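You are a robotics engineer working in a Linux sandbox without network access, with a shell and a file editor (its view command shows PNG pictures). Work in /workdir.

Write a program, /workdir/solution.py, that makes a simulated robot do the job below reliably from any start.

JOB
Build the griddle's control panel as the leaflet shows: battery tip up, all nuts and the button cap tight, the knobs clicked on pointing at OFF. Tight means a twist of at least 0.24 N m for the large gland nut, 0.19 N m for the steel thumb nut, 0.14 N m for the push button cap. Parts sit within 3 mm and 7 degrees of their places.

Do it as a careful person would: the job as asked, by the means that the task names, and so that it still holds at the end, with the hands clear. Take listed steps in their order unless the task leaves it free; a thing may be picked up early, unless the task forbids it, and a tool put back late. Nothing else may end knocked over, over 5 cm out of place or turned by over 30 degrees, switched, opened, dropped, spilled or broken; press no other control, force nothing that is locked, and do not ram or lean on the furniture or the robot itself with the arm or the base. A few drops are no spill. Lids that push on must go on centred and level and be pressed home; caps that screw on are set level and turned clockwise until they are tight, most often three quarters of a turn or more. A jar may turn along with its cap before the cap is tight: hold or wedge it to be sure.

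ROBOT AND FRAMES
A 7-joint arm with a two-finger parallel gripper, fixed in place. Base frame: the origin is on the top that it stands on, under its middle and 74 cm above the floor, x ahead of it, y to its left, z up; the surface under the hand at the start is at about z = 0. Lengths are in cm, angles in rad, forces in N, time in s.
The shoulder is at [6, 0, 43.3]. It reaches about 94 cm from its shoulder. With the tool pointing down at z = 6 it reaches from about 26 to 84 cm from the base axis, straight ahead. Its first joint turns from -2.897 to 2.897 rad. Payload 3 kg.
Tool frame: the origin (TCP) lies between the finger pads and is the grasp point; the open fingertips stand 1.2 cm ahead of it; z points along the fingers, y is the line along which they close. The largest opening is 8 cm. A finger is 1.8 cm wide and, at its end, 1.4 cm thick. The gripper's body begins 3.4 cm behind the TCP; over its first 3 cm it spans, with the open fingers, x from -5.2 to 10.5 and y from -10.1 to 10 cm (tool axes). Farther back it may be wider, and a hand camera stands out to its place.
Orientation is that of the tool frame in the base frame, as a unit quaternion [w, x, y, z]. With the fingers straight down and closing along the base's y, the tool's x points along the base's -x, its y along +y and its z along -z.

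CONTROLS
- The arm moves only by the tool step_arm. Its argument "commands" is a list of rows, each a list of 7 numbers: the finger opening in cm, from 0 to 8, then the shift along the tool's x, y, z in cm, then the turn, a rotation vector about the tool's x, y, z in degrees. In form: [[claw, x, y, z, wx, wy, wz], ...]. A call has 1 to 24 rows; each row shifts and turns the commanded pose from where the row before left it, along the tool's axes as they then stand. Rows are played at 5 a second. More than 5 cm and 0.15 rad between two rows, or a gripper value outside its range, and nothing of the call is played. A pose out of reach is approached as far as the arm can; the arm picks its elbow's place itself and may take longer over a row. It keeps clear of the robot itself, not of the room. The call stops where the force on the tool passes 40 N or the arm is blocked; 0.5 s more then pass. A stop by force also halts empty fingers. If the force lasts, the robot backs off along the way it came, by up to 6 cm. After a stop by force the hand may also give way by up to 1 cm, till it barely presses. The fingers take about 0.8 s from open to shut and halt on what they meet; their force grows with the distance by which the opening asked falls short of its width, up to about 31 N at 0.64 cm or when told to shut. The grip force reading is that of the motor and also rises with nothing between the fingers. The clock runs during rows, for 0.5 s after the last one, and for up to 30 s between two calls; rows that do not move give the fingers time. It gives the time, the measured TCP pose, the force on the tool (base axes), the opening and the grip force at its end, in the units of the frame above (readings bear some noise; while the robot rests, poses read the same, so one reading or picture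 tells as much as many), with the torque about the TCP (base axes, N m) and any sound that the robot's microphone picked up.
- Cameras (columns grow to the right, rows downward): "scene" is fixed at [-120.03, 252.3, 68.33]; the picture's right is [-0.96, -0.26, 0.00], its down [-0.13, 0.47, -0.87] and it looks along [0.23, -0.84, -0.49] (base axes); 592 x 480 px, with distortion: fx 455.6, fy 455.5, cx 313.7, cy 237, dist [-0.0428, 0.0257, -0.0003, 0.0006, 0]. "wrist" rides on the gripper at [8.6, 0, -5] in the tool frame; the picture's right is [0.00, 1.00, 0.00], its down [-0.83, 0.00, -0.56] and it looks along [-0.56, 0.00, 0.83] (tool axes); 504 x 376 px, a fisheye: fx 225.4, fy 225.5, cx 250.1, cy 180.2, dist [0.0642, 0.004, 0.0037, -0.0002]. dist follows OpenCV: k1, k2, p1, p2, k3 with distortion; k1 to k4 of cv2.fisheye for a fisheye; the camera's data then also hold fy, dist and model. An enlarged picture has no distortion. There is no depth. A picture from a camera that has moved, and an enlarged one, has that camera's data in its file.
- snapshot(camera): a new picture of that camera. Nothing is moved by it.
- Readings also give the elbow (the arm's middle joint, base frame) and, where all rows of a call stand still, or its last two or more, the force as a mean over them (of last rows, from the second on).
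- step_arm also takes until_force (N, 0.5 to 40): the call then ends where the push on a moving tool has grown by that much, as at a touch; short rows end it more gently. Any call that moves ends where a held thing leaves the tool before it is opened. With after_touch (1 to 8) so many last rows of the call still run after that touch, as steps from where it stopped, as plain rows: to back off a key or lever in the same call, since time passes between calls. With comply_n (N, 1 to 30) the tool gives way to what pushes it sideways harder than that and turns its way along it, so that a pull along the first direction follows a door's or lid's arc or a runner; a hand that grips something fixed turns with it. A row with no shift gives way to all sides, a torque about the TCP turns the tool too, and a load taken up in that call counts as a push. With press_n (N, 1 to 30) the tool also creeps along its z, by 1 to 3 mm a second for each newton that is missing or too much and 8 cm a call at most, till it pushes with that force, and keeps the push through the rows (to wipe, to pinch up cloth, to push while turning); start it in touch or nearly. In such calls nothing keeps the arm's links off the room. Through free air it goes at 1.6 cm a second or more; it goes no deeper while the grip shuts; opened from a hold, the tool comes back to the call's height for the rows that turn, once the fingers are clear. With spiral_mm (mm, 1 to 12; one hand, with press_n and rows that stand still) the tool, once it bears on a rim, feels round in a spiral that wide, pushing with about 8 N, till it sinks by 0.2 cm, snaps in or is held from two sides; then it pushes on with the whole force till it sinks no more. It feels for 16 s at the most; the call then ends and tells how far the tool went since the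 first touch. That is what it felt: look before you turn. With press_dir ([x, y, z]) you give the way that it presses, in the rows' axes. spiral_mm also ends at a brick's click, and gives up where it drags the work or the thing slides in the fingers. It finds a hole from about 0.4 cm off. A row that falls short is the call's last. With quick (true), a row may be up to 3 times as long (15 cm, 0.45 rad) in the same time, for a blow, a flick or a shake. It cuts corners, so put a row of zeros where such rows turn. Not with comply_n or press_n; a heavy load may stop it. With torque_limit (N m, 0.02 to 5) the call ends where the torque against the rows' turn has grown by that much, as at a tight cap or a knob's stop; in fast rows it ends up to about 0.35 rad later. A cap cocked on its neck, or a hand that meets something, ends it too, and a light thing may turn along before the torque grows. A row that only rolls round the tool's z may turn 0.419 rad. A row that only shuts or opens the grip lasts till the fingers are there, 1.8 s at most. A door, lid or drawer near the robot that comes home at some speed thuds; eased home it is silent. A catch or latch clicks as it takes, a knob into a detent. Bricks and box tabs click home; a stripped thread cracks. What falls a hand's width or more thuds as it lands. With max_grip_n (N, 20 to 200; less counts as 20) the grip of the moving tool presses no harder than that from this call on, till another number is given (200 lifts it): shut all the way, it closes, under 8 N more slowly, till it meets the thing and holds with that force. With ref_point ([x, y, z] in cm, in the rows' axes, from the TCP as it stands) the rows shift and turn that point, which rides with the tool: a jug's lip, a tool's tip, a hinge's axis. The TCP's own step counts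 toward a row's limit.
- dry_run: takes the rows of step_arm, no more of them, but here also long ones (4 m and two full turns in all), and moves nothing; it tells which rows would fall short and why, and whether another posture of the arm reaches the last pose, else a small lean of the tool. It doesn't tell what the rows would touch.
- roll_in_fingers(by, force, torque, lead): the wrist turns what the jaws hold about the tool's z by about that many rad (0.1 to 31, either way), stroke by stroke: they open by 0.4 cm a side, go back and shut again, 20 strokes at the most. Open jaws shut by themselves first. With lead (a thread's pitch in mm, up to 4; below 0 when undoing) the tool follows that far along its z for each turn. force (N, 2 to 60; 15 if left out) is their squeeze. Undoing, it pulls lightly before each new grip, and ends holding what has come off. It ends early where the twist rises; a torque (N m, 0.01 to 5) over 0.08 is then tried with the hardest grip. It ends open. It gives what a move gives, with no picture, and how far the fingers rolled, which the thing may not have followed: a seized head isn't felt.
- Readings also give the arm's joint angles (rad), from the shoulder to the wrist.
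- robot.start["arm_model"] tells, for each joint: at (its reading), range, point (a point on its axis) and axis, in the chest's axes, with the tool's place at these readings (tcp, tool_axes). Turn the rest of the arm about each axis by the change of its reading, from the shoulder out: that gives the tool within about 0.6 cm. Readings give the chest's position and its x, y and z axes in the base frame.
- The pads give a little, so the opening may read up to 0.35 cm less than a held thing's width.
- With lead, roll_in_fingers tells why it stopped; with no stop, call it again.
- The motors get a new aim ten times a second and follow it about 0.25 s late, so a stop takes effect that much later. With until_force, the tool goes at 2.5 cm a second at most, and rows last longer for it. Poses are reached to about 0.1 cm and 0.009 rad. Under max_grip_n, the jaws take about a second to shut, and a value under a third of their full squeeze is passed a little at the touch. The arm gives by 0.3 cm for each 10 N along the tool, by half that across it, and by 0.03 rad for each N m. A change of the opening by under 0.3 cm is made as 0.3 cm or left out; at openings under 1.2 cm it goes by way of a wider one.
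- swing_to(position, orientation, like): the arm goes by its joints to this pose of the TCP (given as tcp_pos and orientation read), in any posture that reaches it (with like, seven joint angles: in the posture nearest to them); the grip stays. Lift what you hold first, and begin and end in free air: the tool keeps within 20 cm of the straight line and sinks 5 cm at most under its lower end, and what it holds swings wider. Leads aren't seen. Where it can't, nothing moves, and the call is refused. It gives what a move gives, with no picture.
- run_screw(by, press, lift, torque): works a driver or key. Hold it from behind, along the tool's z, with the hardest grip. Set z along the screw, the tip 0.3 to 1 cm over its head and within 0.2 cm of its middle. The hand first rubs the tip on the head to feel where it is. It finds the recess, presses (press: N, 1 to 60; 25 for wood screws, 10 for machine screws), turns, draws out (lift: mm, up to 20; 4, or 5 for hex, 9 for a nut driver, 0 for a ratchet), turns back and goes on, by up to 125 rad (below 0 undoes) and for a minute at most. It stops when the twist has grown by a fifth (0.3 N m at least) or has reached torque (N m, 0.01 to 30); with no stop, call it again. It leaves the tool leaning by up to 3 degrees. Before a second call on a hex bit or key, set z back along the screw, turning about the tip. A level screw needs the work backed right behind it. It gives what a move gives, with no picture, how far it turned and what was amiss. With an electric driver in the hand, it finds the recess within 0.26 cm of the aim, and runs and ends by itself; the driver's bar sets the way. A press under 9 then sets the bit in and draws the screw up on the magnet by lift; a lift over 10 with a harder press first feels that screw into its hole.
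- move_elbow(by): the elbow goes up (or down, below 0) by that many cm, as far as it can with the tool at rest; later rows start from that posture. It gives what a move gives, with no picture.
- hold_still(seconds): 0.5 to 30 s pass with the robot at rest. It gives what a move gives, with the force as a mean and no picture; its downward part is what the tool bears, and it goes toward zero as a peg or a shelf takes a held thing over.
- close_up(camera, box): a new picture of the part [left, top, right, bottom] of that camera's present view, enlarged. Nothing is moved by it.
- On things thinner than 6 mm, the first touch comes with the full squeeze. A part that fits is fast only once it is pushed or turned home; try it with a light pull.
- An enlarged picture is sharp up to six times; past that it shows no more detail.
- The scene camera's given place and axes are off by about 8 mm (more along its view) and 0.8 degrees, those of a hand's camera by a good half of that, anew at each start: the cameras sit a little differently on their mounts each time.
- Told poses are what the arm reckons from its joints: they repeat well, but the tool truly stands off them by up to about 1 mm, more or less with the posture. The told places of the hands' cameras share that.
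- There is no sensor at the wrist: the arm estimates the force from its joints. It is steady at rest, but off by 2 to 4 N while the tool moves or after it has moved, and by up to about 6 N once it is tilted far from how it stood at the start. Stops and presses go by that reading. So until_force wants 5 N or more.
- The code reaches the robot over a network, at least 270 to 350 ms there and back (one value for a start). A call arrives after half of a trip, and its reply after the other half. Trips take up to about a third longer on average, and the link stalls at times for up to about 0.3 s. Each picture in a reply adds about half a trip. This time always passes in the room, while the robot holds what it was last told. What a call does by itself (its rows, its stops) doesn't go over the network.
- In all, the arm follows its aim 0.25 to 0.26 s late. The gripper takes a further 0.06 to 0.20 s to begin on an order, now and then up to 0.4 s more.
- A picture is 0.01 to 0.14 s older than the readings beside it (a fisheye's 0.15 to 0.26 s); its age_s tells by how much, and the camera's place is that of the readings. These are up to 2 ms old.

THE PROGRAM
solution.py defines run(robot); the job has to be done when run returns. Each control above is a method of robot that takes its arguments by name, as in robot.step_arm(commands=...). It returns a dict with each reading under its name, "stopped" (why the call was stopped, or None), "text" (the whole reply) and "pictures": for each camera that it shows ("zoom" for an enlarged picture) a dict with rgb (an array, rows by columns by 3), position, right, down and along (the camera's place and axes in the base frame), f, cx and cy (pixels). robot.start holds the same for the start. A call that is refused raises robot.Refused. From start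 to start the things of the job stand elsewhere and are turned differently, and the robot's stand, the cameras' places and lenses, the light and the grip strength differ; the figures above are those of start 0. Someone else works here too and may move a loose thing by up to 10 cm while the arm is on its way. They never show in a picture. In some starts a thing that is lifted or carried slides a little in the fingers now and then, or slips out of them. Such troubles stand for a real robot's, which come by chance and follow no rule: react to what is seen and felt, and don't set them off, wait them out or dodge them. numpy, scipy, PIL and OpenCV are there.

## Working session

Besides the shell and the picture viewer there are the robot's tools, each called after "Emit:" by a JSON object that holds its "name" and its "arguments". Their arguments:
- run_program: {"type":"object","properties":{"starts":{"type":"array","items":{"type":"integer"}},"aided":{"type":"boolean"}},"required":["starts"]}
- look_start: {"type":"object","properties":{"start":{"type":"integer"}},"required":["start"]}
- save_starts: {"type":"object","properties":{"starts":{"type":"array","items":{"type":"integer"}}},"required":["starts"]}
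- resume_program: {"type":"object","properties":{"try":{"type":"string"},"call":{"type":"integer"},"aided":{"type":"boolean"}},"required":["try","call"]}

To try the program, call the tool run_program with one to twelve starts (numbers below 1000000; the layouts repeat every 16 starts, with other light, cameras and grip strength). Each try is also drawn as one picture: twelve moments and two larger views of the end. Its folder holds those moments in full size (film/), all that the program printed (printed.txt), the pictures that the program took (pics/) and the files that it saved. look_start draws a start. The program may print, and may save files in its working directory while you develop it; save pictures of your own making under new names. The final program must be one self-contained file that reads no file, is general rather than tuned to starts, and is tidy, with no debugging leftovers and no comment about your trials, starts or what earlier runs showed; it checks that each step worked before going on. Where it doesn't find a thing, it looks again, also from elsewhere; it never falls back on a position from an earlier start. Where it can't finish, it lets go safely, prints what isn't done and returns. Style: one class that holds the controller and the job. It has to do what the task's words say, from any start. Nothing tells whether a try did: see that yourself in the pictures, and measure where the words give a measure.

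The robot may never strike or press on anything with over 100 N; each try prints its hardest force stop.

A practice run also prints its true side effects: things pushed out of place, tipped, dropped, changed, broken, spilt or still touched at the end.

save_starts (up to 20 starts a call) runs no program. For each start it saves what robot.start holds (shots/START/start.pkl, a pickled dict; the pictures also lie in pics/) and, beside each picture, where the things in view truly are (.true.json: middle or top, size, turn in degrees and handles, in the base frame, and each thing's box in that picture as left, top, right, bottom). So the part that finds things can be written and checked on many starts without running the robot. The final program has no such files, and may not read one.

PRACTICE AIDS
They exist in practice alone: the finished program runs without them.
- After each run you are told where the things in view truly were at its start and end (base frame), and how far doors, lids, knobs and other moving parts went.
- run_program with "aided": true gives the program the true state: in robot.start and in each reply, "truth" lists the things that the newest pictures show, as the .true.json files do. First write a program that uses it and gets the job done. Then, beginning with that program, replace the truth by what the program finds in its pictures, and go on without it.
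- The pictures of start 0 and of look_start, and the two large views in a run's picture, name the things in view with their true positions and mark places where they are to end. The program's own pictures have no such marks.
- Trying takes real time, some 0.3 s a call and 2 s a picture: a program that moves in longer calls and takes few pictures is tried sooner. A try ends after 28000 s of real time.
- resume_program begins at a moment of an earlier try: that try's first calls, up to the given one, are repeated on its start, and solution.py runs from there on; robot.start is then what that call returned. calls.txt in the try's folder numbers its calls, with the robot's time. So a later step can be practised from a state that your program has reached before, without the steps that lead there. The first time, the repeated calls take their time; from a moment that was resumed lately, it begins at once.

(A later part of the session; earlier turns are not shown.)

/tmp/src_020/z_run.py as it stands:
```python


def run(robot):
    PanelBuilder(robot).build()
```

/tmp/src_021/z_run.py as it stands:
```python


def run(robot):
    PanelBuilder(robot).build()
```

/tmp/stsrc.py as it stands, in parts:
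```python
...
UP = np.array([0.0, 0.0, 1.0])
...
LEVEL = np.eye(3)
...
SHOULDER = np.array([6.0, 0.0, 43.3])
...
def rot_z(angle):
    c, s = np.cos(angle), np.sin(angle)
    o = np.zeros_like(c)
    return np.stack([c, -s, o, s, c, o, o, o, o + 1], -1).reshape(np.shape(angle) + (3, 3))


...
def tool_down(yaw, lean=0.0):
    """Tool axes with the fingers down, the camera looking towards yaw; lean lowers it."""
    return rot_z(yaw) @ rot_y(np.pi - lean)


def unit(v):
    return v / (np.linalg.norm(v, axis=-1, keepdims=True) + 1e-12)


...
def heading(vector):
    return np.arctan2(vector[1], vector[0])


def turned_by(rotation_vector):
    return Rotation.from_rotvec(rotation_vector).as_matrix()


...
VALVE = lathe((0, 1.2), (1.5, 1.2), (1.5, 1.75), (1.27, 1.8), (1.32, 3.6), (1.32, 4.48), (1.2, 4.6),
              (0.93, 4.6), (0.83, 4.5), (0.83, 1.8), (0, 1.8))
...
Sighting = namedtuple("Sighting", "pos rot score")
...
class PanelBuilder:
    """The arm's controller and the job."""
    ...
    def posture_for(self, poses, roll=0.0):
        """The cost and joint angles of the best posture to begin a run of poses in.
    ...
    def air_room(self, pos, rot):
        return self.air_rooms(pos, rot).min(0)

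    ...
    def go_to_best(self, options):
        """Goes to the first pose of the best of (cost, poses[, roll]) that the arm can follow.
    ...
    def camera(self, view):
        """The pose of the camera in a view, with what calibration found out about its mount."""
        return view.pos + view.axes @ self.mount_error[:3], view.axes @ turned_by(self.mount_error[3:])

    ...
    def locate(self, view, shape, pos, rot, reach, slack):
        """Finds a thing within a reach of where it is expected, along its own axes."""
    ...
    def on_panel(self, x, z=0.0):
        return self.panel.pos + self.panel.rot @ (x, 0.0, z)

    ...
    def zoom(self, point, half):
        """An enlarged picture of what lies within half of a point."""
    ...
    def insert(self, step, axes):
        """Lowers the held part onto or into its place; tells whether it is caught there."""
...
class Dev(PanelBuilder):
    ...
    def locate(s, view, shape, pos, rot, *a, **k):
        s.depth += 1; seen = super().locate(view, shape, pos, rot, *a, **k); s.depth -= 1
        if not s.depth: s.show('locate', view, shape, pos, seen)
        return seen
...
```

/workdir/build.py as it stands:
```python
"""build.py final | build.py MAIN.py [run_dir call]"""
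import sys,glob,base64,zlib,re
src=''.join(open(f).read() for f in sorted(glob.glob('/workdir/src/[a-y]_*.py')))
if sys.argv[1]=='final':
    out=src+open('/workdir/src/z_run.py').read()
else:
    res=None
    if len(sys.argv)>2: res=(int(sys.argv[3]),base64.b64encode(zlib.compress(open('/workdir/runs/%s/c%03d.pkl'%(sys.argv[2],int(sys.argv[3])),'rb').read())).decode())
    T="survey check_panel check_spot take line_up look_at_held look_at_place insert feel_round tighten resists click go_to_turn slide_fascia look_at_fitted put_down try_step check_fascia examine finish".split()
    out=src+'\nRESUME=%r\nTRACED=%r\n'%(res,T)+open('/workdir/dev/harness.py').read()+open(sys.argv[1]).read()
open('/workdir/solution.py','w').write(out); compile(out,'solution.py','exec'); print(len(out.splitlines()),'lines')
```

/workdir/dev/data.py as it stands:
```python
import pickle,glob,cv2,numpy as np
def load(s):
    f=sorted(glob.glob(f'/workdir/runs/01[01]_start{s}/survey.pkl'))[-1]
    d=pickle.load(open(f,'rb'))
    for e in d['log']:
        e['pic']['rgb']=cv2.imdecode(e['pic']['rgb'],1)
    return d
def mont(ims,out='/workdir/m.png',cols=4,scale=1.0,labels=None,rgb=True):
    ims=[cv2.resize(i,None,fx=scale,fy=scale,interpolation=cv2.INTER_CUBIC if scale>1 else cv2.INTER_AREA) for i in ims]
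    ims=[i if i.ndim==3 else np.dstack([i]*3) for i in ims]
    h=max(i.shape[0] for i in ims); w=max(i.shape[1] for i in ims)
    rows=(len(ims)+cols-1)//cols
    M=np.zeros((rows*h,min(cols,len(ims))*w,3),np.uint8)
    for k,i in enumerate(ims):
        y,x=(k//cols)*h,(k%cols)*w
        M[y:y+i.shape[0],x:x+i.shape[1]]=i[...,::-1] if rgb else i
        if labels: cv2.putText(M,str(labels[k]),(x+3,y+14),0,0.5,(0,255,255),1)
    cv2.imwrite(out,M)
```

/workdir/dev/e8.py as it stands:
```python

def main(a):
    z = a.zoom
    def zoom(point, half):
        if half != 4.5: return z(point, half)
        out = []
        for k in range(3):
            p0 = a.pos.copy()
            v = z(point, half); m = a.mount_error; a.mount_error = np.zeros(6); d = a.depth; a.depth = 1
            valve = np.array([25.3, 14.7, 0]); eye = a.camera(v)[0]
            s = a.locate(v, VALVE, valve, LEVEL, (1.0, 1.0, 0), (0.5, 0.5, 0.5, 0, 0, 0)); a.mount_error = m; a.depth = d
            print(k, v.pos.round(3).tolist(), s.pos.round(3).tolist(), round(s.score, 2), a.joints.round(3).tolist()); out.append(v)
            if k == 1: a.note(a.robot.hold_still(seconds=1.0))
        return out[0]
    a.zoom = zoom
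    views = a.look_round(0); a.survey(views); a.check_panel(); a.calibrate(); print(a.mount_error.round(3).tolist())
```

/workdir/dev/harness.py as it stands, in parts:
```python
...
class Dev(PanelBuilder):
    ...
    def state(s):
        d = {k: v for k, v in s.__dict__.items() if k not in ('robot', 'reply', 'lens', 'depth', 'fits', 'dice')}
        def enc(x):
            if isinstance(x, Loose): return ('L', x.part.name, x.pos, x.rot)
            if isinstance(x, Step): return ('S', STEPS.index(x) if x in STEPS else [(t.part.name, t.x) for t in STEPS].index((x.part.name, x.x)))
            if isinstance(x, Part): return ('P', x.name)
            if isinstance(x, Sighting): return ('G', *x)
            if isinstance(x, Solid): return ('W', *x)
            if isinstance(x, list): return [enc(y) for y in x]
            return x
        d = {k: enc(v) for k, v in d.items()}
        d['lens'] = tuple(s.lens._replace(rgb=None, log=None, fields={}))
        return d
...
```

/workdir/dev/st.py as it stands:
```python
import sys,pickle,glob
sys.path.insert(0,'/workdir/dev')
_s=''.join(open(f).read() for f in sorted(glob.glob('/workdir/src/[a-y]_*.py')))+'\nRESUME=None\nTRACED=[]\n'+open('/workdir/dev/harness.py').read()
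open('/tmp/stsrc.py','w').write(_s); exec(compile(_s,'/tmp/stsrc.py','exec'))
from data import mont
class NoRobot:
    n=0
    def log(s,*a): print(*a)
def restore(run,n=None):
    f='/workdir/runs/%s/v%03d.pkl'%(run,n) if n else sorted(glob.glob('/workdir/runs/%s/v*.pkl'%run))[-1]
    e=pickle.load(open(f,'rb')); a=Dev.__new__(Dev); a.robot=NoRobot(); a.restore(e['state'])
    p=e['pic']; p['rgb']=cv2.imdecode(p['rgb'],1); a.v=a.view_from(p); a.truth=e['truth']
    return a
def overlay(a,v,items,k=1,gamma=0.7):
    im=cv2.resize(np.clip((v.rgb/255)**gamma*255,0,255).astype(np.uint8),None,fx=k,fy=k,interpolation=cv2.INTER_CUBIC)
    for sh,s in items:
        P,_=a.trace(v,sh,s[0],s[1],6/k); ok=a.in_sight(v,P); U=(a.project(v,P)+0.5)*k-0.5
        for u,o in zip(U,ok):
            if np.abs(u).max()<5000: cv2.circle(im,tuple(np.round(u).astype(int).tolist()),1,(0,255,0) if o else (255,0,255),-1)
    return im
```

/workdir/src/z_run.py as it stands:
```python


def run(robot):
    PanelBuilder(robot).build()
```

Emit:
{"name": "run_program", "arguments": {"starts": [40], "aided": true}}

```text
start 40: the program crashed; ended at 4 s after 3 calls; force stops 0; side effects: none; picture: runs/024_start40/film.png
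truly, at the start (base frame, cm): gas manifold middle [25.4, 14.5, 4.0], turned -94.0 degrees; black fascia panel middle [38.4, 13.6, 0.7], turned -96.0 degrees; brass valve spindle middle [38.8, 52.0, 4.1], turned -93.0 degrees; white seal bush middle [41.6, 36.8, 1.2], turned 146.0 degrees; chrome bezel middle [26.1, -13.2, 1.2], turned 26.0 degrees; brass valve spindle middle [38.1, 40.0, 4.1], turned -93.0 degrees; white seal bush middle [22.1, 47.3, 1.2], turned 175.0 degrees; chrome bezel middle [29.0, -19.5, 1.2], turned -90.0 degrees; red igniter battery middle [38.4, 46.0, 2.9], turned -93.0 degrees; large gland nut middle [25.6, 54.9, 1.3], turned 86.0 degrees; steel thumb nut middle [20.7, -8.5, 1.2], turned -90.0 degrees; burner knob middle [37.1, -8.1, 1.8], turned -150.0 degrees; large gland nut middle [24.7, 42.6, 1.3], turned 129.0 degrees; steel thumb nut middle [20.7, -14.7, 1.2], turned -90.0 degrees; burner knob middle [39.1, -23.4, 1.8], turned -117.0 degrees; push button cap middle [22.5, -22.8, 1.6], turned 83.0 degrees
truly, at the end (base frame, cm): gas manifold middle [25.4, 14.5, 4.0], turned -94.0 degrees; black fascia panel middle [38.4, 13.6, 0.7], turned -96.0 degrees; brass valve spindle middle [38.8, 52.0, 4.1], turned -93.0 degrees; chrome bezel middle [26.1, -13.2, 1.2], turned 26.0 degrees; brass valve spindle middle [38.1, 40.0, 4.1], turned -93.0 degrees; white seal bush middle [22.1, 47.3, 1.2], turned 175.0 degrees; chrome bezel middle [29.0, -19.5, 1.2], turned -90.0 degrees; red igniter battery middle [38.4, 46.0, 2.9], turned -93.0 degrees; large gland nut middle [25.6, 54.9, 1.3], turned 86.0 degrees; steel thumb nut middle [20.7, -8.5, 1.2], turned -90.0 degrees; burner knob middle [37.1, -8.1, 1.8], turned -150.0 degrees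; large gland nut middle [24.7, 42.6, 1.3], turned 129.0 degrees; steel thumb nut middle [20.7, -14.7, 1.2], turned -90.0 degrees; burner knob middle [39.1, -23.4, 1.8], turned -117.0 degrees; push button cap middle [22.5, -22.8, 1.6], turned 83.0 degrees
 | calls 3 time 4 cpu 1
Traceback (most recent call last):
  File "solution.py", line 1900, in run
    try: main(a)
         ~~~~^^^
  File "solution.py", line 1918, in main
    views = a.look_round(0); a.survey(views); a.check_panel(); a.calibrate(); print(a.mount_error.round(3).tolist())
  File "solution.py", line 883, in look_round
    views.append(self.snapshot())
                 ~~~~~~~~~~~~~^^
  File "solution.py", line 843, in snapshot
    return self.view_from(self.robot.snapshot(camera="wrist")["pictures"]["wrist"])
           ~~~~~~~~~~~~~~^^^^^^^^^^^^^^^^^^^^^^^^^^^^^^^^^^^^^^^^^^^^^^^^^^^^^^^^^^
  File "solution.py", line 1817, in view_from
    pickle.dump(dict(pic=p, pos=s.pos, rot=s.rot, width=s.width, state=s.state(), truth=s.robot.truth), open('v%03d.pkl' % s.robot.n, 'wb'))
    ~~~~~~~~~~~^^^^^^^^^^^^^^^^^^^^^^^^^^^^^^^^^^^^^^^^^^^^^^^^^^^^^^^^^^^^^^^^^^^^^^^^^^^^^^^^^^^^^^^^^^^^^^^^^^^^^^^^^^^^^^^^^^^^^^^^^^^^^
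AttributeError: Can't get local object 'main.<locals>.zoom'
```

```bash
cd /workdir && sed -i "s/if k not in ('robot', 'reply', 'lens', 'depth', 'fits', 'dice')}/if k not in ('robot', 'reply', 'lens', 'depth', 'fits', 'dice') and not callable(v)}/" dev/harness.py && python build.py dev/e8.py
```

```text
1918 lines
```

Emit:
{"name": "run_program", "arguments": {"starts": [40], "aided": true}}

```text
start 40: the program ran to its end; ended at 101 s after 59 calls; force stops 0; side effects: none; picture: runs/025_start40/film.png
truly, at the start (base frame, cm): gas manifold middle [25.4, 14.5, 4.0], turned -94.0 degrees; black fascia panel middle [38.4, 13.6, 0.7], turned -96.0 degrees; brass valve spindle middle [38.8, 52.0, 4.1], turned -93.0 degrees; white seal bush middle [41.6, 36.8, 1.2], turned 146.0 degrees; chrome bezel middle [26.1, -13.2, 1.2], turned 26.0 degrees; brass valve spindle middle [38.1, 40.0, 4.1], turned -93.0 degrees; white seal bush middle [22.1, 47.3, 1.2], turned 175.0 degrees; chrome bezel middle [29.0, -19.5, 1.2], turned -90.0 degrees; red igniter battery middle [38.4, 46.0, 2.9], turned -93.0 degrees; large gland nut middle [25.6, 54.9, 1.3], turned 86.0 degrees; steel thumb nut middle [20.7, -8.5, 1.2], turned -90.0 degrees; burner knob middle [37.1, -8.1, 1.8], turned -150.0 degrees; large gland nut middle [24.7, 42.6, 1.3], turned 129.0 degrees; steel thumb nut middle [20.7, -14.7, 1.2], turned -90.0 degrees; burner knob middle [39.1, -23.4, 1.8], turned -117.0 degrees; push button cap middle [22.5, -22.8, 1.6], turned 83.0 degrees
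truly, at the end (base frame, cm): gas manifold middle [25.4, 14.5, 4.0], turned -94.0 degrees; black fascia panel middle [38.4, 13.6, 0.7], turned -96.0 degrees; brass valve spindle middle [38.8, 52.0, 4.1], turned -93.0 degrees; white seal bush middle [41.6, 36.8, 1.2], turned 146.0 degrees; chrome bezel middle [26.1, -13.2, 1.2], turned 26.0 degrees; brass valve spindle middle [38.1, 40.0, 4.1], turned -93.0 degrees; chrome bezel middle [29.0, -19.5, 1.2], turned -90.0 degrees; red igniter battery middle [38.4, 46.0, 2.9], turned -93.0 degrees; steel thumb nut middle [20.7, -8.5, 1.2], turned -90.0 degrees; burner knob middle [37.1, -8.1, 1.8], turned -150.0 degrees; large gland nut middle [24.7, 42.6, 1.3], turned 129.0 degrees; steel thumb nut middle [20.7, -14.7, 1.2], turned -90.0 degrees; burner knob middle [39.1, -23.4, 1.8], turned -117.0 degrees; push button cap middle [22.5, -22.8, 1.6], turned 83.0 degrees; camp grill firebox middle [20.5, 15.8, -11.4], turned -90.0 degrees; control panel leaflet middle [55.5, 15.0, 13.3], turned -90.0 degrees
0 [17.98, 9.54, 18.03] [25.077, 14.956, -0.007] 0.72 [0.546, 0.316, 0.387, 2.763, 2.211, -0.148, -1.962]
1 [17.98, 9.55, 18.03] [25.072, 14.954, -0.004] 0.71 [0.546, 0.316, 0.387, 2.763, 2.211, -0.148, -1.962]
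2 [17.98, 9.55, 18.03] [25.069, 14.946, 0.001] 0.72 [0.545, 0.316, 0.389, 2.763, 2.21, -0.148, -1.962]
0 [24.98, 6.35, 25.04] [25.062, 15.017, -0.012] 0.71 [-0.386, 0.239, 1.229, 2.721, 2.539, -0.405, -3.307]
1 [24.98, 6.36, 25.03] [25.073, 15.014, -0.002] 0.72 [-0.386, 0.239, 1.229, 2.721, 2.539, -0.405, -3.307]
2 [24.98, 6.36, 25.03] [25.073, 15.014, 0.0] 0.71 [-0.384, 0.239, 1.227, 2.721, 2.539, -0.405, -3.307]
0 [37.2, 11.62, 18.01] [24.963, 14.593, 0.072] 0.75 [1.117, 0.257, -0.227, 2.869, 1.134, 0.061, -2.702]
1 [37.2, 11.62, 18.01] [24.956, 14.591, 0.073] 0.75 [1.117, 0.257, -0.227, 2.869, 1.134, 0.061, -2.702]
2 [37.2, 11.61, 18.01] [24.961, 14.581, 0.077] 0.75 [1.115, 0.257, -0.227, 2.869, 1.136, 0.061, -2.702]
0 [33.47, 16.67, 17.98] [25.569, 14.459, 0.026] 0.73 [0.796, 0.321, -0.4, 2.754, -2.218, -0.154, -0.723]
1 [33.47, 16.67, 17.98] [25.566, 14.458, 0.033] 0.73 [0.796, 0.321, -0.4, 2.754, -2.218, -0.154, -0.723]
2 [33.47, 16.67, 17.98] [25.573, 14.453, 0.054] 0.73 [0.798, 0.321, -0.401, 2.754, -2.217, -0.154, -0.723]
0 [26.9, 20.72, 18.02] [25.622, 14.664, -0.034] 0.7 [0.675, 0.4, -0.342, 2.56, -2.567, -0.241, -2.224]
1 [26.9, 20.73, 18.03] [25.627, 14.67, -0.025] 0.71 [0.675, 0.4, -0.342, 2.56, -2.567, -0.241, -2.224]
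2 [26.9, 20.73, 18.03] [25.627, 14.669, -0.025] 0.71 [0.675, 0.4, -0.34, 2.56, -2.567, -0.241, -2.222]
0 [16.82, 16.55, 18.0] [25.486, 14.874, 0.072] 0.73 [0.684, 0.346, -0.124, 2.641, -2.871, -0.164, -2.623]
1 [16.82, 16.56, 18.0] [25.49, 14.874, 0.065] 0.72 [0.684, 0.346, -0.124, 2.641, -2.871, -0.164, -2.623]
2 [16.82, 16.56, 17.99] [25.498, 14.869, 0.03] 0.72 [0.686, 0.346, -0.124, 2.641, -2.871, -0.164, -2.623]
[-0.317, 0.248, -0.037, 0.024, 0.003, -0.001]
 | calls 50 time 100 cpu 27
```

```bash
cd /workdir && cat > /tmp/c3.py <<'E'
import sys; sys.path.insert(0,'/workdir/dev')
from st import *
from multiprocessing import Pool
np.set_printoptions(precision=3)
def go(run):
  rays=[]; out=[]
  for f in sorted(glob.glob('/workdir/runs/%s/v*.pkl'%run))[:16]:
    n=int(f[-7:-4]); a=restore(run,n); a.depth=1; v=a.v
    if a.panel is None or v.dist is not None or abs(a.rot[2,2])<0.9995 or a.held or min(abs(a.pos[2]-13),abs(a.pos[2]-20))>0.2: continue
    a.mount_error=np.zeros(6); valve=a.on_panel(0); eye,axes=a.camera(v)
    S=[a.locate(v, VALVE, valve + depth * unit(valve - eye), LEVEL,(2.0, 2.0, 0), (0.5, 0.5, 0.5, 0, 0, 0)) for depth in np.arange(-1.5, 1.6, 0.75)]
    s=max(S,key=lambda s:s.score)
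    if s.score>0.5: rays.append(dict(pos=v.pos,axes=v.axes,ray=(s.pos+4.6*UP-eye)@axes,q=a.joints,seen=s.pos,tp=a.pos,tr=a.rot,score=s.score))
  return run,rays
if __name__=='__main__':
  runs=[r.split('/')[-1] for r in sorted(glob.glob('/workdir/runs/01[78]_*')+glob.glob('/workdir/runs/02[023]_*'))]
  with Pool(2) as p: R=dict(p.map(go,runs))
  pickle.dump(R,open('/tmp/rays.pkl','wb'))
E
time python /tmp/c3.py
cat > /tmp/c4.py <<'E'
import sys; sys.path.insert(0,'/workdir/dev')
from st import *
np.set_printoptions(precision=3)
R=pickle.load(open('/tmp/rays.pkl','rb'))
for run,rays in R.items():
  if len(rays)<3: print(run,len(rays)); continue
  def misses(g):
    found=[g[:3]/0.45,g[3:6]/0.01]
    for r in rays:
        eye,axes=r['pos']+r['axes']@g[:3],r['axes']@turned_by(g[3:6]); due=(np.r_[g[6:],4.6]-eye)@axes
        found+=[np.cross(unit(r['ray']),due)/0.03,[(np.linalg.norm(due)-np.linalg.norm(r['ray']))/0.15]]
    return np.concatenate(found)
  r=least_squares(misses,np.r_[np.zeros(6),rays[0]['seen'][:2]],loss='soft_l1'); F=r.fun[6:].reshape(-1,4)
  print(run,r.x,'res',(np.linalg.norm(F[:,:3],axis=1)*0.03).round(2),'q5',np.round([x['q'][4] for x in rays],1))
E
python /tmp/c4.py
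```

```text
017_start0 [-0.134  0.285 -0.268 -0.004 -0.001 -0.006 23.902 14.903] res [0.01 0.   0.01 0.01 0.   0.01] q5 [ 2.4  2.6 -2.5 -2.6 -2.6 -2.7]
017_start1 [ 0.522  0.454  0.575  0.001  0.002 -0.002 23.946 25.521] res [0.03 0.01 0.04 0.03 0.01 0.02 0.09] q5 [2.5 2.6 0.8 2.6 2.7 1.2 2.5]
017_start2 [ 0.006 -0.098  0.609 -0.004 -0.004  0.003 37.644  5.18 ] res [0.02 0.02 0.01 0.03 0.02 0.02 0.02] q5 [-1.2  0.  -0.4 -1.2 -2.7  1.   1.3]
017_start3 [-0.26   0.555 -0.269 -0.004 -0.007 -0.003 30.853 -2.198] res [0.02 0.01 0.02 0.01 0.01 0.01] q5 [ 2.1  2.5 -2.5 -2.5 -2.5 -2.6]
017_start4 [-0.053 -0.161  0.071 -0.005 -0.004 -0.003 30.145 -2.141] res [0.01 0.01 0.01 0.01 0.   0.01] q5 [ 2.2  2.5 -2.5 -2.6 -2.7 -2.6]
017_start5 [-0.396 -0.177  1.15   0.001  0.001  0.006 32.285 -2.138] res [0.   0.   0.01 0.01 0.   0.01 0.01] q5 [2.5 2.5 1.2 2.8 2.7 2.4 2.4]
017_start6 [ -0.185   0.1    -0.284  -0.005  -0.001   0.005  40.471 -23.517] res [0.01 0.01 0.   0.01 0.01 0.   0.  ] q5 [ 0.  -0.  -0.  -0.  -1.2  0.  -0. ]
017_start7 [-0.351 -0.229  0.021 -0.004  0.003 -0.005 25.876 -6.465] res [0.01 0.01 0.   0.01 0.01] q5 [-2.6 -2.4 -2.6 -2.7 -2.6]
018_start10 [  0.089   0.337   0.204   0.001  -0.002  -0.003  24.366 -10.058] res [0.01 0.   0.01 0.   0.01] q5 [-2.6 -2.5 -2.6 -2.6 -2.6]
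018_start11 [-0.146 -0.008  0.062 -0.001  0.    -0.004 24.949 19.025] res [0.02 0.01 0.01 0.01 0.01 0.01 0.04] q5 [2.3 2.5 1.2 2.7 2.6 2.5 2.4]
018_start12 [-0.13  -0.155 -0.137 -0.003 -0.012  0.001 30.971 -2.169] res [0.03 0.03 0.01 0.02 0.03 0.02 0.02] q5 [ 2.5  2.5 -2.5 -2.8 -2.5 -2.7 -2.9]
018_start13 [ 0.095 -0.452  0.388 -0.004 -0.004 -0.005 23.304 11.546] res [0.01 0.01 0.01 0.02 0.01] q5 [-2.6 -2.4 -2.6 -2.8 -2.6]
018_start14 [-0.006 -0.37   0.032 -0.006  0.011 -0.011 28.317 -6.54 ] res [0.05 0.08 0.04 0.03 0.02 0.03] q5 [ 2.2  2.4 -2.5 -2.5 -2.7 -2.6]
018_start15 [ 0.019 -0.545  0.396 -0.002 -0.002  0.002 32.175 -2.931] res [0.03 0.03 0.   0.02 0.06 0.01 0.01] q5 [2.4 2.5 1.2 2.5 2.7 2.5 2.5]
018_start8 [-0.123  0.218  0.298 -0.007 -0.     0.001 25.086 14.506] res [0.03 0.01 0.01 0.02 0.03 0.03] q5 [ 2.2  2.6 -2.4 -2.5 -2.6 -2.6]
018_start9 [-0.013 -0.128 -0.578 -0.002 -0.005 -0.    38.257  6.134] res [0.03 0.01 0.01 0.02 0.01 0.01 0.01] q5 [-1.2  0.  -0.1 -1.2 -2.7  0.8  1.2]
020_start0 [-0.137  0.267 -0.275 -0.005 -0.001 -0.006 23.905 14.895] res [0.02 0.01 0.   0.   0.01 0.02] q5 [ 2.4  2.6 -2.3 -2.4 -2.6 -2.6]
020_start2 [ 0.024 -0.058  0.588 -0.002 -0.004  0.001 37.645  5.175] res [0.01 0.   0.02 0.01 0.01 0.01 0.01] q5 [-1.1 -0.  -0.1 -1.1 -2.7  0.9  1.2]
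020_start6 [ -0.22    0.069  -0.297  -0.006   0.002   0.003  40.461 -23.51 ] res [0.02 0.01 0.01 0.02 0.03 0.01 0.02] q5 [ 0.  -0.  -0.  -0.  -1.2  0.  -0.1]
020_start8 [-0.151  0.221  0.29  -0.007  0.001  0.001 25.078 14.5  ] res [0.03 0.01 0.01 0.02 0.02 0.02] q5 [ 2.3  2.5 -2.4 -2.7 -2.7 -2.6]
022_start16 [-0.21  -0.068 -0.14  -0.003 -0.007  0.003 23.858 14.992] res [0.01 0.01 0.01 0.01 0.01 0.01] q5 [ 2.3  2.6 -2.3 -2.7 -2.6 -2.6]
022_start19 0
022_start20 [ 0.218  0.197 -0.993  0.004  0.004  0.003 30.008 -2.104] res [0.01 0.01 0.02 0.01 0.02 0.02] q5 [ 2.2  2.5  1.2 -2.3 -2.7 -2.7]
022_start23 [ 0.044 -0.463 -0.323 -0.003 -0.006  0.001 25.881 -6.451] res [0.01 0.01 0.02 0.02 0.  ] q5 [-2.6 -2.4 -2.6 -2.6 -2.6]
022_start24 0
022_start29 [-0.21   0.282 -0.138 -0.002 -0.001  0.003 23.176 11.584] res [0.01 0.01 0.01 0.01 0.02] q5 [-2.3 -2.7 -2.6 -2.6 -2.7]
023_start35 [ 0.011 -0.     0.645 -0.001 -0.001 -0.005 30.877 -2.199] res [0.01 0.02 0.01 0.02 0.02 0.02 0.02] q5 [ 2.1  2.5  1.2 -2.2 -2.5 -2.6 -2.9]
023_start40 [-0.317  0.344  0.008  0.028  0.003 -0.004 25.312 14.685] res [0.17 0.02 0.03 0.28 0.01 0.06] q5 [ 2.2  2.5  1.2 -2.2 -2.7 -2.9]
023_start45 [-0.254 -0.068  0.812 -0.012 -0.005 -0.    23.276 11.642] res [0.01 0.01 0.01 0.01 0.02] q5 [-2.6 -2.5 -2.6 -2.7 -2.6]
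real	2m5.537s
user	3m26.397s
sys	0m12.849s
```

```bash
cd /workdir && cat > dev/e8.py <<'E'

def main(a):
    a.panel = Sighting(np.array([25.1, 14.5, 0]), rot_z(np.radians(-94)), 1.0)
    valve = a.panel.pos; out = []; a.depth = 1
    plan = [(y, 13, 0, 0, 0) for y in np.arange(12) * np.pi / 6] + [(0.7, 13, 0, 0, 0)] + [(y, 20, 0, 0, l) for y in (0.7, 2.2, -0.8) for l in (-0.3, 0.0, 0.3)]
    for yaw, h, ahead, aside, lean in plan:
        rot = tool_down(yaw, lean); pos = valve + 4 * UP - rot[:, 2] * (h - 4)
        if not a.go_to_best([(0.0, [(pos, rot)])]): continue
        v = a.zoom(valve + 4 * UP, 4.5); eye, axes = a.camera(v)
        s = a.locate(v, VALVE, valve, LEVEL, (1.0, 1.0, 0), (0.5, 0.5, 0.5, 0, 0, 0))
        T = [t for t in a.robot.truth if 'manifold' in t['name']]
        print('%.2f' % yaw, h, lean, s.pos.round(2).tolist(), round(s.score, 2), a.joints.round(2).tolist(), a.force.round(1).tolist())
        out.append(dict(pos=v.pos, axes=v.axes, ray=(s.pos + 4.6 * UP - eye) @ axes, q=a.joints, seen=s.pos, tp=a.pos, tr=a.rot, score=s.score, T=T))
    print(T); pickle.dump(out, open('rays.pkl', 'wb'))
E
python build.py dev/e8.py
```

```text
1916 lines
```

Emit:
{"name": "run_program", "arguments": {"starts": [40], "aided": true}}

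```text
start 40: the program ran to its end; ended at 89 s after 44 calls; force stops 0; side effects: none; picture: runs/026_start40/film.png
truly, at the start (base frame, cm): gas manifold middle [25.4, 14.5, 4.0], turned -94.0 degrees; black fascia panel middle [38.4, 13.6, 0.7], turned -96.0 degrees; brass valve spindle middle [38.8, 52.0, 4.1], turned -93.0 degrees; white seal bush middle [41.6, 36.8, 1.2], turned 146.0 degrees; chrome bezel middle [26.1, -13.2, 1.2], turned 26.0 degrees; brass valve spindle middle [38.1, 40.0, 4.1], turned -93.0 degrees; white seal bush middle [22.1, 47.3, 1.2], turned 175.0 degrees; chrome bezel middle [29.0, -19.5, 1.2], turned -90.0 degrees; red igniter battery middle [38.4, 46.0, 2.9], turned -93.0 degrees; large gland nut middle [25.6, 54.9, 1.3], turned 86.0 degrees; steel thumb nut middle [20.7, -8.5, 1.2], turned -90.0 degrees; burner knob middle [37.1, -8.1, 1.8], turned -150.0 degrees; large gland nut middle [24.7, 42.6, 1.3], turned 129.0 degrees; steel thumb nut middle [20.7, -14.7, 1.2], turned -90.0 degrees; burner knob middle [39.1, -23.4, 1.8], turned -117.0 degrees; push button cap middle [22.5, -22.8, 1.6], turned 83.0 degrees
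truly, at the end (base frame, cm): gas manifold middle [25.4, 14.5, 4.0], turned -94.0 degrees; black fascia panel middle [38.4, 13.6, 0.7], turned -96.0 degrees; brass valve spindle middle [38.8, 52.0, 4.1], turned -93.0 degrees; white seal bush middle [41.6, 36.8, 1.2], turned 146.0 degrees; chrome bezel middle [26.1, -13.2, 1.2], turned 26.0 degrees; brass valve spindle middle [38.1, 40.0, 4.1], turned -93.0 degrees; chrome bezel middle [29.0, -19.5, 1.2], turned -90.0 degrees; steel thumb nut middle [20.7, -8.5, 1.2], turned -90.0 degrees; burner knob middle [37.1, -8.1, 1.8], turned -150.0 degrees; large gland nut middle [24.7, 42.6, 1.3], turned 129.0 degrees; steel thumb nut middle [20.7, -14.7, 1.2], turned -90.0 degrees; burner knob middle [39.1, -23.4, 1.8], turned -117.0 degrees; push button cap middle [22.5, -22.8, 1.6], turned 83.0 degrees; camp grill firebox middle [20.5, 15.8, -11.4], turned -90.0 degrees; control panel leaflet middle [55.5, 15.0, 13.3], turned -90.0 degrees; valve part tray middle [30.0, 46.5, 0.8], turned -93.0 degrees
0.00 13 0 [25.11, 14.97, 0.03] 0.73 [0.55, 0.31, 0.36, 2.76, 2.23, -0.14, -1.33] [-0.6, 0.7, 0.5]
0.52 13 0 [25.08, 14.96, -0.0] 0.72 [0.55, 0.31, 0.38, 2.78, 2.17, -0.14, -1.79] [0.4, -0.9, -1.1]
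1.05 13 0 [25.04, 14.93, 0.03] 0.72 [0.53, 0.31, 0.38, 2.76, 2.22, -0.14, -2.38] [0.4, -0.5, -1.1]
1.57 13 0 [25.0, 14.9, 0.01] 0.74 [0.54, 0.3, 0.39, 2.78, 2.15, -0.13, -2.81] [-0.6, 0.2, -1.1]
2.09 13 0 [24.98, 14.79, 0.03] 0.71 [0.55, 0.29, 0.41, 2.82, 2.0, -0.12, -3.15] [1.2, -1.0, -0.3]
2.62 13 0 [25.52, 14.46, 0.05] 0.76 [0.77, 0.32, -0.38, 2.75, -2.25, -0.15, 0.05] [0.9, -0.7, -0.7]
3.14 13 0 [25.54, 14.55, 0.05] 0.72 [0.74, 0.33, -0.3, 2.71, -2.48, -0.15, -0.2] [1.2, -0.2, -2.0]
3.67 13 0 [25.58, 14.62, 0.04] 0.72 [0.71, 0.34, -0.2, 2.67, -2.69, -0.15, -0.45] [-0.2, 0.2, -0.3]
4.19 13 0 [25.64, 14.65, 0.06] 0.68 [0.72, 0.33, -0.24, 2.69, -2.58, -0.16, -1.12] [-0.6, 0.4, -1.6]
4.71 13 0 [25.59, 14.77, 0.06] 0.74 [0.67, 0.34, -0.14, 2.66, -2.8, -0.16, -1.35] [-1.0, -2.6, -1.2]
5.24 13 0 [25.62, 14.74, 0.04] 0.71 [0.72, 0.34, -0.24, 2.68, -2.6, -0.16, -2.14] [-0.5, -2.9, -0.9]
5.76 13 0 [25.55, 14.77, 0.09] 0.73 [0.74, 0.33, -0.27, 2.69, -2.55, -0.16, -2.72] [-0.4, 0.4, -1.8]
0.70 13 0 [25.08, 14.95, 0.01] 0.71 [0.55, 0.31, 0.37, 2.76, 2.22, -0.14, -2.02] [0.3, -3.4, -1.5]
0.70 20 -0.3 [24.97, 14.64, 0.32] 0.79 [0.56, -0.06, 0.1, 2.88, -0.01, 0.62, -0.03] [0.1, 1.2, -0.3]
0.70 20 0.0 [25.14, 15.12, 0.02] 0.74 [-0.33, 0.2, 1.14, 2.72, 2.63, -0.39, -2.56] [1.6, -0.3, -1.8]
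2.20 20 -0.3 [24.88, 14.85, 0.03] 0.78 [1.05, 0.26, 0.18, 2.64, 2.52, -0.51, -3.52] [1.6, -2.1, -0.9]
2.20 20 0.0 [25.55, 14.65, 0.11] 0.72 [1.65, 0.2, -1.15, 2.72, -2.63, -0.38, 0.96] [-0.7, 0.9, 0.0]
2.20 20 0.3 [25.55, 14.51, -0.08] 0.76 [0.09, 0.25, -0.03, 2.64, -2.56, -0.48, 0.46] [-3.2, -1.5, -3.4]
-0.80 20 -0.3 [25.7, 14.73, 0.09] 0.77 [-0.05, 0.28, 0.18, 2.58, -2.73, -0.5, -2.59] [-0.7, -0.9, 0.4]
-0.80 20 0.0 [25.67, 14.84, 0.13] 0.7 [1.66, 0.21, -1.17, 2.72, -2.61, -0.39, -2.34] [-0.7, -1.9, -1.1]
-0.80 20 0.3 [25.46, 15.1, 0.05] 0.75 [2.23, 0.49, -1.24, 2.66, -2.72, -0.42, -1.72] [0.3, -1.8, 0.2]
[{'name': 'gas manifold', 'centre': [25.4, 14.5, 4.0], 'size': [31.6, 11.5, 8.0], 'yaw': -94.0, 'tilt': 0, 'foot_top_z': [0.0, 8.0]}]
 | calls 44 time 88 cpu 7
```

```bash
cd /workdir && cat > /tmp/c5.py <<'E'
import sys; sys.path.insert(0,'/workdir/dev')
from st import *
np.set_printoptions(precision=4)
F=PanelBuilder.forward
def solve(rays,sq=0.01,show=True):
  def misses(g):
    found=[g[:3]/0.45,g[3:6]/0.01,g[8:]/sq]
    for r in rays:
        p0,R0=F(r['q'])[:2]; p1,R1=F(r['q']+g[8:])[:2]; C=R1@R0.T
        pos,ax=p1+C@(r['pos']-p0),C@r['axes']
        eye,axes=pos+ax@g[:3],ax@turned_by(g[3:6]); due=(np.r_[g[6:8],4.6]-eye)@axes
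        found+=[np.cross(unit(r['ray']),due)/0.03,[(np.linalg.norm(due)-np.linalg.norm(r['ray']))/0.15]]
    return np.concatenate(found)
  r=least_squares(misses,np.r_[np.zeros(6),rays[0]['seen'][:2],np.zeros(7)]); E=r.fun[13:].reshape(-1,4)
  sd=np.sqrt(np.diag(np.linalg.inv(r.jac.T@r.jac)))
  if show: print(r.x[:8],'\n dq',r.x[8:],'\n sd',sd[8:],'\n res',(np.linalg.norm(E[:,:3],axis=1)*0.03).round(2),(E[:,3]*0.15).round(2))
  return r.x
if __name__=='__main__':
  rays=pickle.load(open('/workdir/runs/026_start40/rays.pkl','rb')); g=solve(rays)
  for r in rays[::3]:
    p0,R0=F(r['q'])[:2]; p1,R1=F(r['q']+g[8:])[:2]; print(r['q'].round(1),(p1-p0).round(2),Rotation.from_matrix(R1@R0.T).as_rotvec(), 'told-FK',(r['tp']-p0).round(2))
  q=np.array([0.585, 0.058, 0.012, 2.34, -0.002, 0.744, 0.597]);p0,R0=F(q)[:2]; p1,R1=F(q+g[8:])[:2]; print((p1-p0).round(2),Rotation.from_matrix(R1@R0.T).as_rotvec())
  R=pickle.load(open('/tmp/rays.pkl','rb'))
  for run,rays in R.items():
    if len(rays)>3: print(run,solve(rays,show=False)[8:])
E
python /tmp/c5.py; python - <<'E'
import pickle,glob
f=sorted(glob.glob('/workdir/shots/*/start.pkl'))[0]; d=pickle.load(open(f,'rb')); print(d['arm_model'])
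E
```

```text
[-0.0659 -0.092   0.1016 -0.0021 -0.0019 -0.0005 25.1262 14.5075] 
 dq [-0.     -0.0013 -0.0001  0.0041 -0.0067 -0.0072  0.0002] 
 sd [0.01   0.0005 0.0011 0.0007 0.0006 0.0005 0.0097] 
 res [0.01 0.01 0.   0.01 0.01 0.01 0.02 0.01 0.01 0.   0.   0.01 0.02 0.01 0.02 0.01 0.01 0.01 0.01 0.01 0.01] [-0.01 -0.06 -0.03 -0.06 -0.02  0.01 -0.   -0.01  0.02  0.02 -0.01  0.05 -0.05  0.14 -0.08  0.08  0.02 -0.1   0.07  0.04  0.01]
[ 0.6  0.3  0.4  2.8  2.2 -0.1 -1.3] [ 0.   -0.29  0.07] [-0.0093 -0.0013  0.0067] told-FK [-0.01 -0.02 -0.02]
[ 0.5  0.3  0.4  2.8  2.1 -0.1 -2.8] [ 0.01 -0.28  0.07] [-0.0091 -0.0019  0.0067] told-FK [0.05 0.   0.01]
[ 0.7  0.3 -0.3  2.7 -2.5 -0.2 -0.2] [-0.34 -0.13  0.07] [-0.0005  0.0099  0.0059] told-FK [ 0.04  0.04 -0.  ]
[ 0.7  0.3 -0.1  2.7 -2.8 -0.2 -1.4] [-0.29 -0.21  0.07] [-0.0039  0.0092  0.0061] told-FK [ 0.03 -0.01 -0.03]
[ 0.6  0.3  0.4  2.8  2.2 -0.1 -2. ] [ 0.   -0.29  0.07] [-0.0093 -0.0014  0.0067] told-FK [-0.01 -0.01 -0.02]
[ 1.1  0.3  0.2  2.6  2.5 -0.5 -3.5] [ 0.08 -0.27  0.12] [-0.0098 -0.0029  0.0055] told-FK [-0.01  0.01  0.02]
[-0.1  0.3  0.2  2.6 -2.7 -0.5 -2.6] [-0.34 -0.12  0.08] [-0.0005  0.0091  0.0074] told-FK [-0.    0.03 -0.03]
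[ 0.02 -0.05 -0.03] [-0.0012 -0.0062  0.0046]
017_start0 [-0.      0.0007  0.0009  0.0001  0.0004 -0.0005 -0.0031]
017_start1 [-0.     -0.0006 -0.0006 -0.0047  0.0006 -0.0009 -0.0053]
017_start2 [-0.      0.0004  0.0013 -0.0007 -0.0009 -0.0011  0.002 ]
017_start3 [-0.      0.0002  0.0018 -0.0012  0.0014 -0.0005 -0.0008]
017_start4 [-0.      0.0012  0.0011  0.0003 -0.0006 -0.0002  0.0004]
017_start5 [ 0.     -0.0004 -0.0002 -0.0011  0.0018  0.0005  0.0012]
017_start6 [ 0.     -0.0004  0.0002 -0.0007  0.0011  0.0004  0.001 ]
017_start7 [ 0.     -0.0002 -0.0029 -0.0021 -0.0003  0.0003 -0.0017]
018_start10 [-0.      0.0004  0.001   0.0003 -0.0007  0.0007 -0.0008]
018_start11 [-0.     -0.0002 -0.0007  0.0006  0.0001 -0.0003 -0.0024]
018_start12 [ 0.     -0.0008  0.0016 -0.0031  0.0005 -0.0012  0.0013]
018_start13 [ 0.      0.001  -0.0023  0.0016  0.0019  0.0017 -0.0024]
018_start14 [-0.      0.0026 -0.0005 -0.0026  0.0019  0.0002 -0.0053]
018_start15 [-0.     -0.0012  0.0011  0.0016 -0.0017 -0.0014 -0.0009]
018_start8 [ 0.      0.0005  0.0007 -0.0057  0.0007 -0.0021  0.0025]
018_start9 [ 0.     -0.0003 -0.001  -0.0001 -0.0021 -0.0008  0.0008]
020_start0 [-0.      0.0001  0.0018  0.0015  0.0007  0.0009 -0.0033]
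020_start2 [-0.     -0.0009 -0.0005  0.0009 -0.0018 -0.0002  0.0018]
020_start6 [ 0.     -0.0006 -0.0008 -0.0022  0.0004 -0.0005 -0.0007]
020_start8 [ 0.      0.0002  0.0008 -0.0038  0.0009 -0.0009  0.0013]
022_start16 [-0.      0.0003  0.0028 -0.001   0.001  -0.0007  0.0024]
022_start20 [-0.     -0.0008  0.0018 -0.0036  0.0022 -0.0025 -0.0002]
022_start23 [ 0.      0.0011 -0.0028  0.0029  0.0025 -0.      0.0002]
022_start29 [-0.     -0.0007 -0.0022 -0.0031  0.0009 -0.0009  0.0018]
023_start35 [ 0.     -0.0006  0.0002 -0.0016  0.0004 -0.0011 -0.0035]
023_start40 [ 0.     -0.0012  0.0028  0.0002 -0.0045 -0.009   0.0028]
023_start45 [ 0.      0.0006 -0.003  -0.0009  0.0034  0.0026  0.0005]
{'at': [0.58399, 0.0569, 0.01274, 2.34049, -0.00105, 0.74421, 0.59743], 'range': [[-2.86234, 2.86234], [-1.72788, 1.72788], [-2.86234, 2.86234], [0.10472, 3.03687], [-2.86234, 2.86234], [-0.57596, 3.12414], [-3.64774, 2.07694]], 'point': [[6.0, 0.0, 0.0], [6.0, 0.0, 0.0], [7.5, 0.99, 31.55], [14.31, 5.62, 31.08], [40.84, 23.66, 8.43], [40.84, 23.66, 8.43], [48.11, 28.61, -2.27]], 'axis': [[0.0, 0.0, 1.0], [-0.5513, 0.8343, 0.0], [0.0474, 0.0313, 0.9984], [-0.562, 0.8272, 0.0007], [0.56, 0.3811, -0.7356], [-0.5626, 0.8267, 0.0], [0.0, 0.0, -1.0]], 'slides': [False, False, False, False, False, False, False], 'tcp': [48.11, 28.61, -12.27], 'tool_axes': [[-1.0, -0.0002, 0.0], [-0.0002, 1.0, 0.0], [0.0, 0.0, -1.0]]}
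```

```bash
cd /workdir && cat > /tmp/c6.py <<'E'
import sys,re; sys.path.insert(0,'/workdir/dev')
from st import *
np.set_printoptions(precision=3)
F=PanelBuilder.forward
runs=[r.split('/')[-1] for r in sorted(glob.glob('/workdir/runs/01[78]_*'))]
Q=[]
for r in glob.glob('/workdir/runs/022_*/log.txt'):
    for m in re.finditer(r'swing \S+ \S+ (\S+) (\[.*?\])',open(r).read()):
        if float(m.group(1))<15: Q.append(eval(m.group(2)))
Q=np.array(Q)[::4]; print(len(Q))
MP=np.array([8.6,0,-5]); MR=np.array([[0,1,0],[-.829,0,-.559],[-.559,0,.829]]).T
def ray(g,q,pt):
    p,R=F(q+g[8:])[:2]; ax=R@MR; eye=p+R@MP+ax@g[:3]; ax=ax@turned_by(g[3:6]); return np.einsum('...i,...ij->...j',pt+np.r_[g[6:8],0]-eye,ax)
def jac(f): 
    f0=f(np.zeros(15)); return np.stack([(f(1e-5*e)-f0)/1e-5 for e in np.eye(15)],-1)
JT=jac(lambda g:F(Q+g[8:])[0]-np.r_[g[6:8],0]); 
JM=jac(lambda g:(-MP+(0,0,4)-MR@g[:3])@MR@turned_by(g[3:6])@MR.T)
def evaluate(plan,verbose=False):
    out=[]
    for run in runs:
        a=A[run]; a.joints=J0[run].copy(); valve=a.on_panel(0); bearing=heading(valve-SHOULDER)
        H=np.diag(1/np.r_[[.45]*3,[.008]*3,[3,3],1e-5,[.004]*5,1e-5]**2); n=0; trav=0
        for turn,lean,dist,ahead,aside in plan:
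            rot=tool_down(bearing+turn,lean); pos=valve+4*UP+rot@(ahead,aside,-dist)
            if a.air_room(pos,rot)<0.5: continue
            c,q=a.posture_for([(pos,rot)])
            if not np.isfinite(c): continue
            trav+=np.abs(q-a.joints).max(); a.joints=q; n+=1
            r=ray(np.zeros(15),q,valve+4.6*UP); J=jac(lambda g:ray(g,q,valve+4.6*UP)); u=unit(r); s=np.linalg.norm(r)/16
            W=(np.eye(3)-np.outer(u,u))/(0.015*s)**2+np.outer(u,u)/(0.08*s*s)**2; H=H+J.T@W@J
        S=np.linalg.inv(H)
        t=np.sqrt(np.einsum('nij,jk,nik->n',JT,S,JT)); m=np.sqrt(np.diag(JM@S@JM.T))
        out.append([n,trav,t.mean(),t.max(),*m,*np.sqrt(np.diag(S))[9:14]*1000])
    out=np.array(out); print('mean',out.mean(0)); print('max ',out.max(0), 'min n',out[:,0].min())
A={r:restore(r) for r in runs}; J0={}
for r,a in A.items(): a.held=None; a.width=8.0; a.done=[]; a.panel_top=8.0; J0[r]=np.array([0.5,-0.1,0,2.7,0,1.0,0])
old=[(0,0,9,0,0),(0.9,0,16,0,0),(1.8,0,9,3,-5),(2.7,0,9,0,0),(3.6,0,16,-6,0),(4.5,0,9,-4,4),(5.4,0,9,0,0)]
evaluate(old)
p2=[(0,-0.4,12,0,0),(0,0,9,0,0),(0.9,0.3,18,0,0),(1.6,-0.4,12,0,0),(1.8,0,9,3,-5),(2.7,0,9,0,0),(3.1,0.4,18,0,0),(3.6,-0.3,16,-6,0),(4.5,0,9,-4,4),(4.7,-0.4,12,0,0),(5.4,0,9,0,0),(5.8,-0.3,24,0,0)]
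evaluate(p2)
p3=[(t*0.55,l,d,x,y) for t,(l,d,x,y) in enumerate([(-0.45,10,0,0),(0.0,9,0,0),(0.3,20,0,4),(-0.45,12,0,0),(0,9,3,-5),(0.35,14,0,0),(-0.4,10,0,0),(0,20,-6,0),(-0.45,12,0,0),(0,9,-4,4),(0.3,14,0,0),(-0.4,22,0,0)])]
evaluate(p3)
from itertools import cycle
p4=[(0.52*k,(-0.45,0,0.35)[k%3],(9,9,20,14)[k%4],0,(0,4,0,0,-4)[k%5]) for k in range(12)]
evaluate(p4)
p5=[(0.4*k,(-0.45,0,0.35)[k%3],(9,9,20,14)[k%4],0,(0,4,0,0,-4)[k%5]) for k in range(16)]
evaluate(p5)
E
time python /tmp/c6.py
```

```text
50
mean [ 6.625 11.042  0.12   0.241  0.028  0.022  0.032  0.749  2.321  1.831  1.813  1.524]
max  [ 7.    13.418  0.211  0.375  0.033  0.028  0.056  1.23   3.163  2.49   3.008  3.585] min n 5.0
mean [10.5   19.46   0.038  0.071  0.02   0.014  0.026  0.656  0.831  0.574  0.546  0.29 ]
max  [12.    22.446  0.082  0.159  0.025  0.016  0.029  0.882  1.652  0.954  0.595  0.412] min n 9.0
mean [ 9.375 16.396  0.041  0.076  0.021  0.016  0.026  0.719  0.906  0.678  0.846  0.349]
max  [12.    20.271  0.061  0.126  0.023  0.021  0.035  1.407  1.302  1.131  1.758  0.455] min n 7.0
mean [ 9.5   19.07   0.042  0.082  0.025  0.017  0.026  0.548  1.01   0.611  0.683  0.36 ]
max  [12.    24.774  0.073  0.134  0.037  0.026  0.031  0.802  1.926  1.013  0.8    0.549] min n 6.0
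mean [12.438 25.033  0.036  0.07   0.02   0.012  0.023  0.431  0.751  0.482  0.551  0.27 ]
max  [16.    31.522  0.058  0.116  0.024  0.014  0.028  0.649  1.16   0.76   0.757  0.349] min n 10.0
real	0m7.838s
user	0m7.692s
sys	0m0.181s
```

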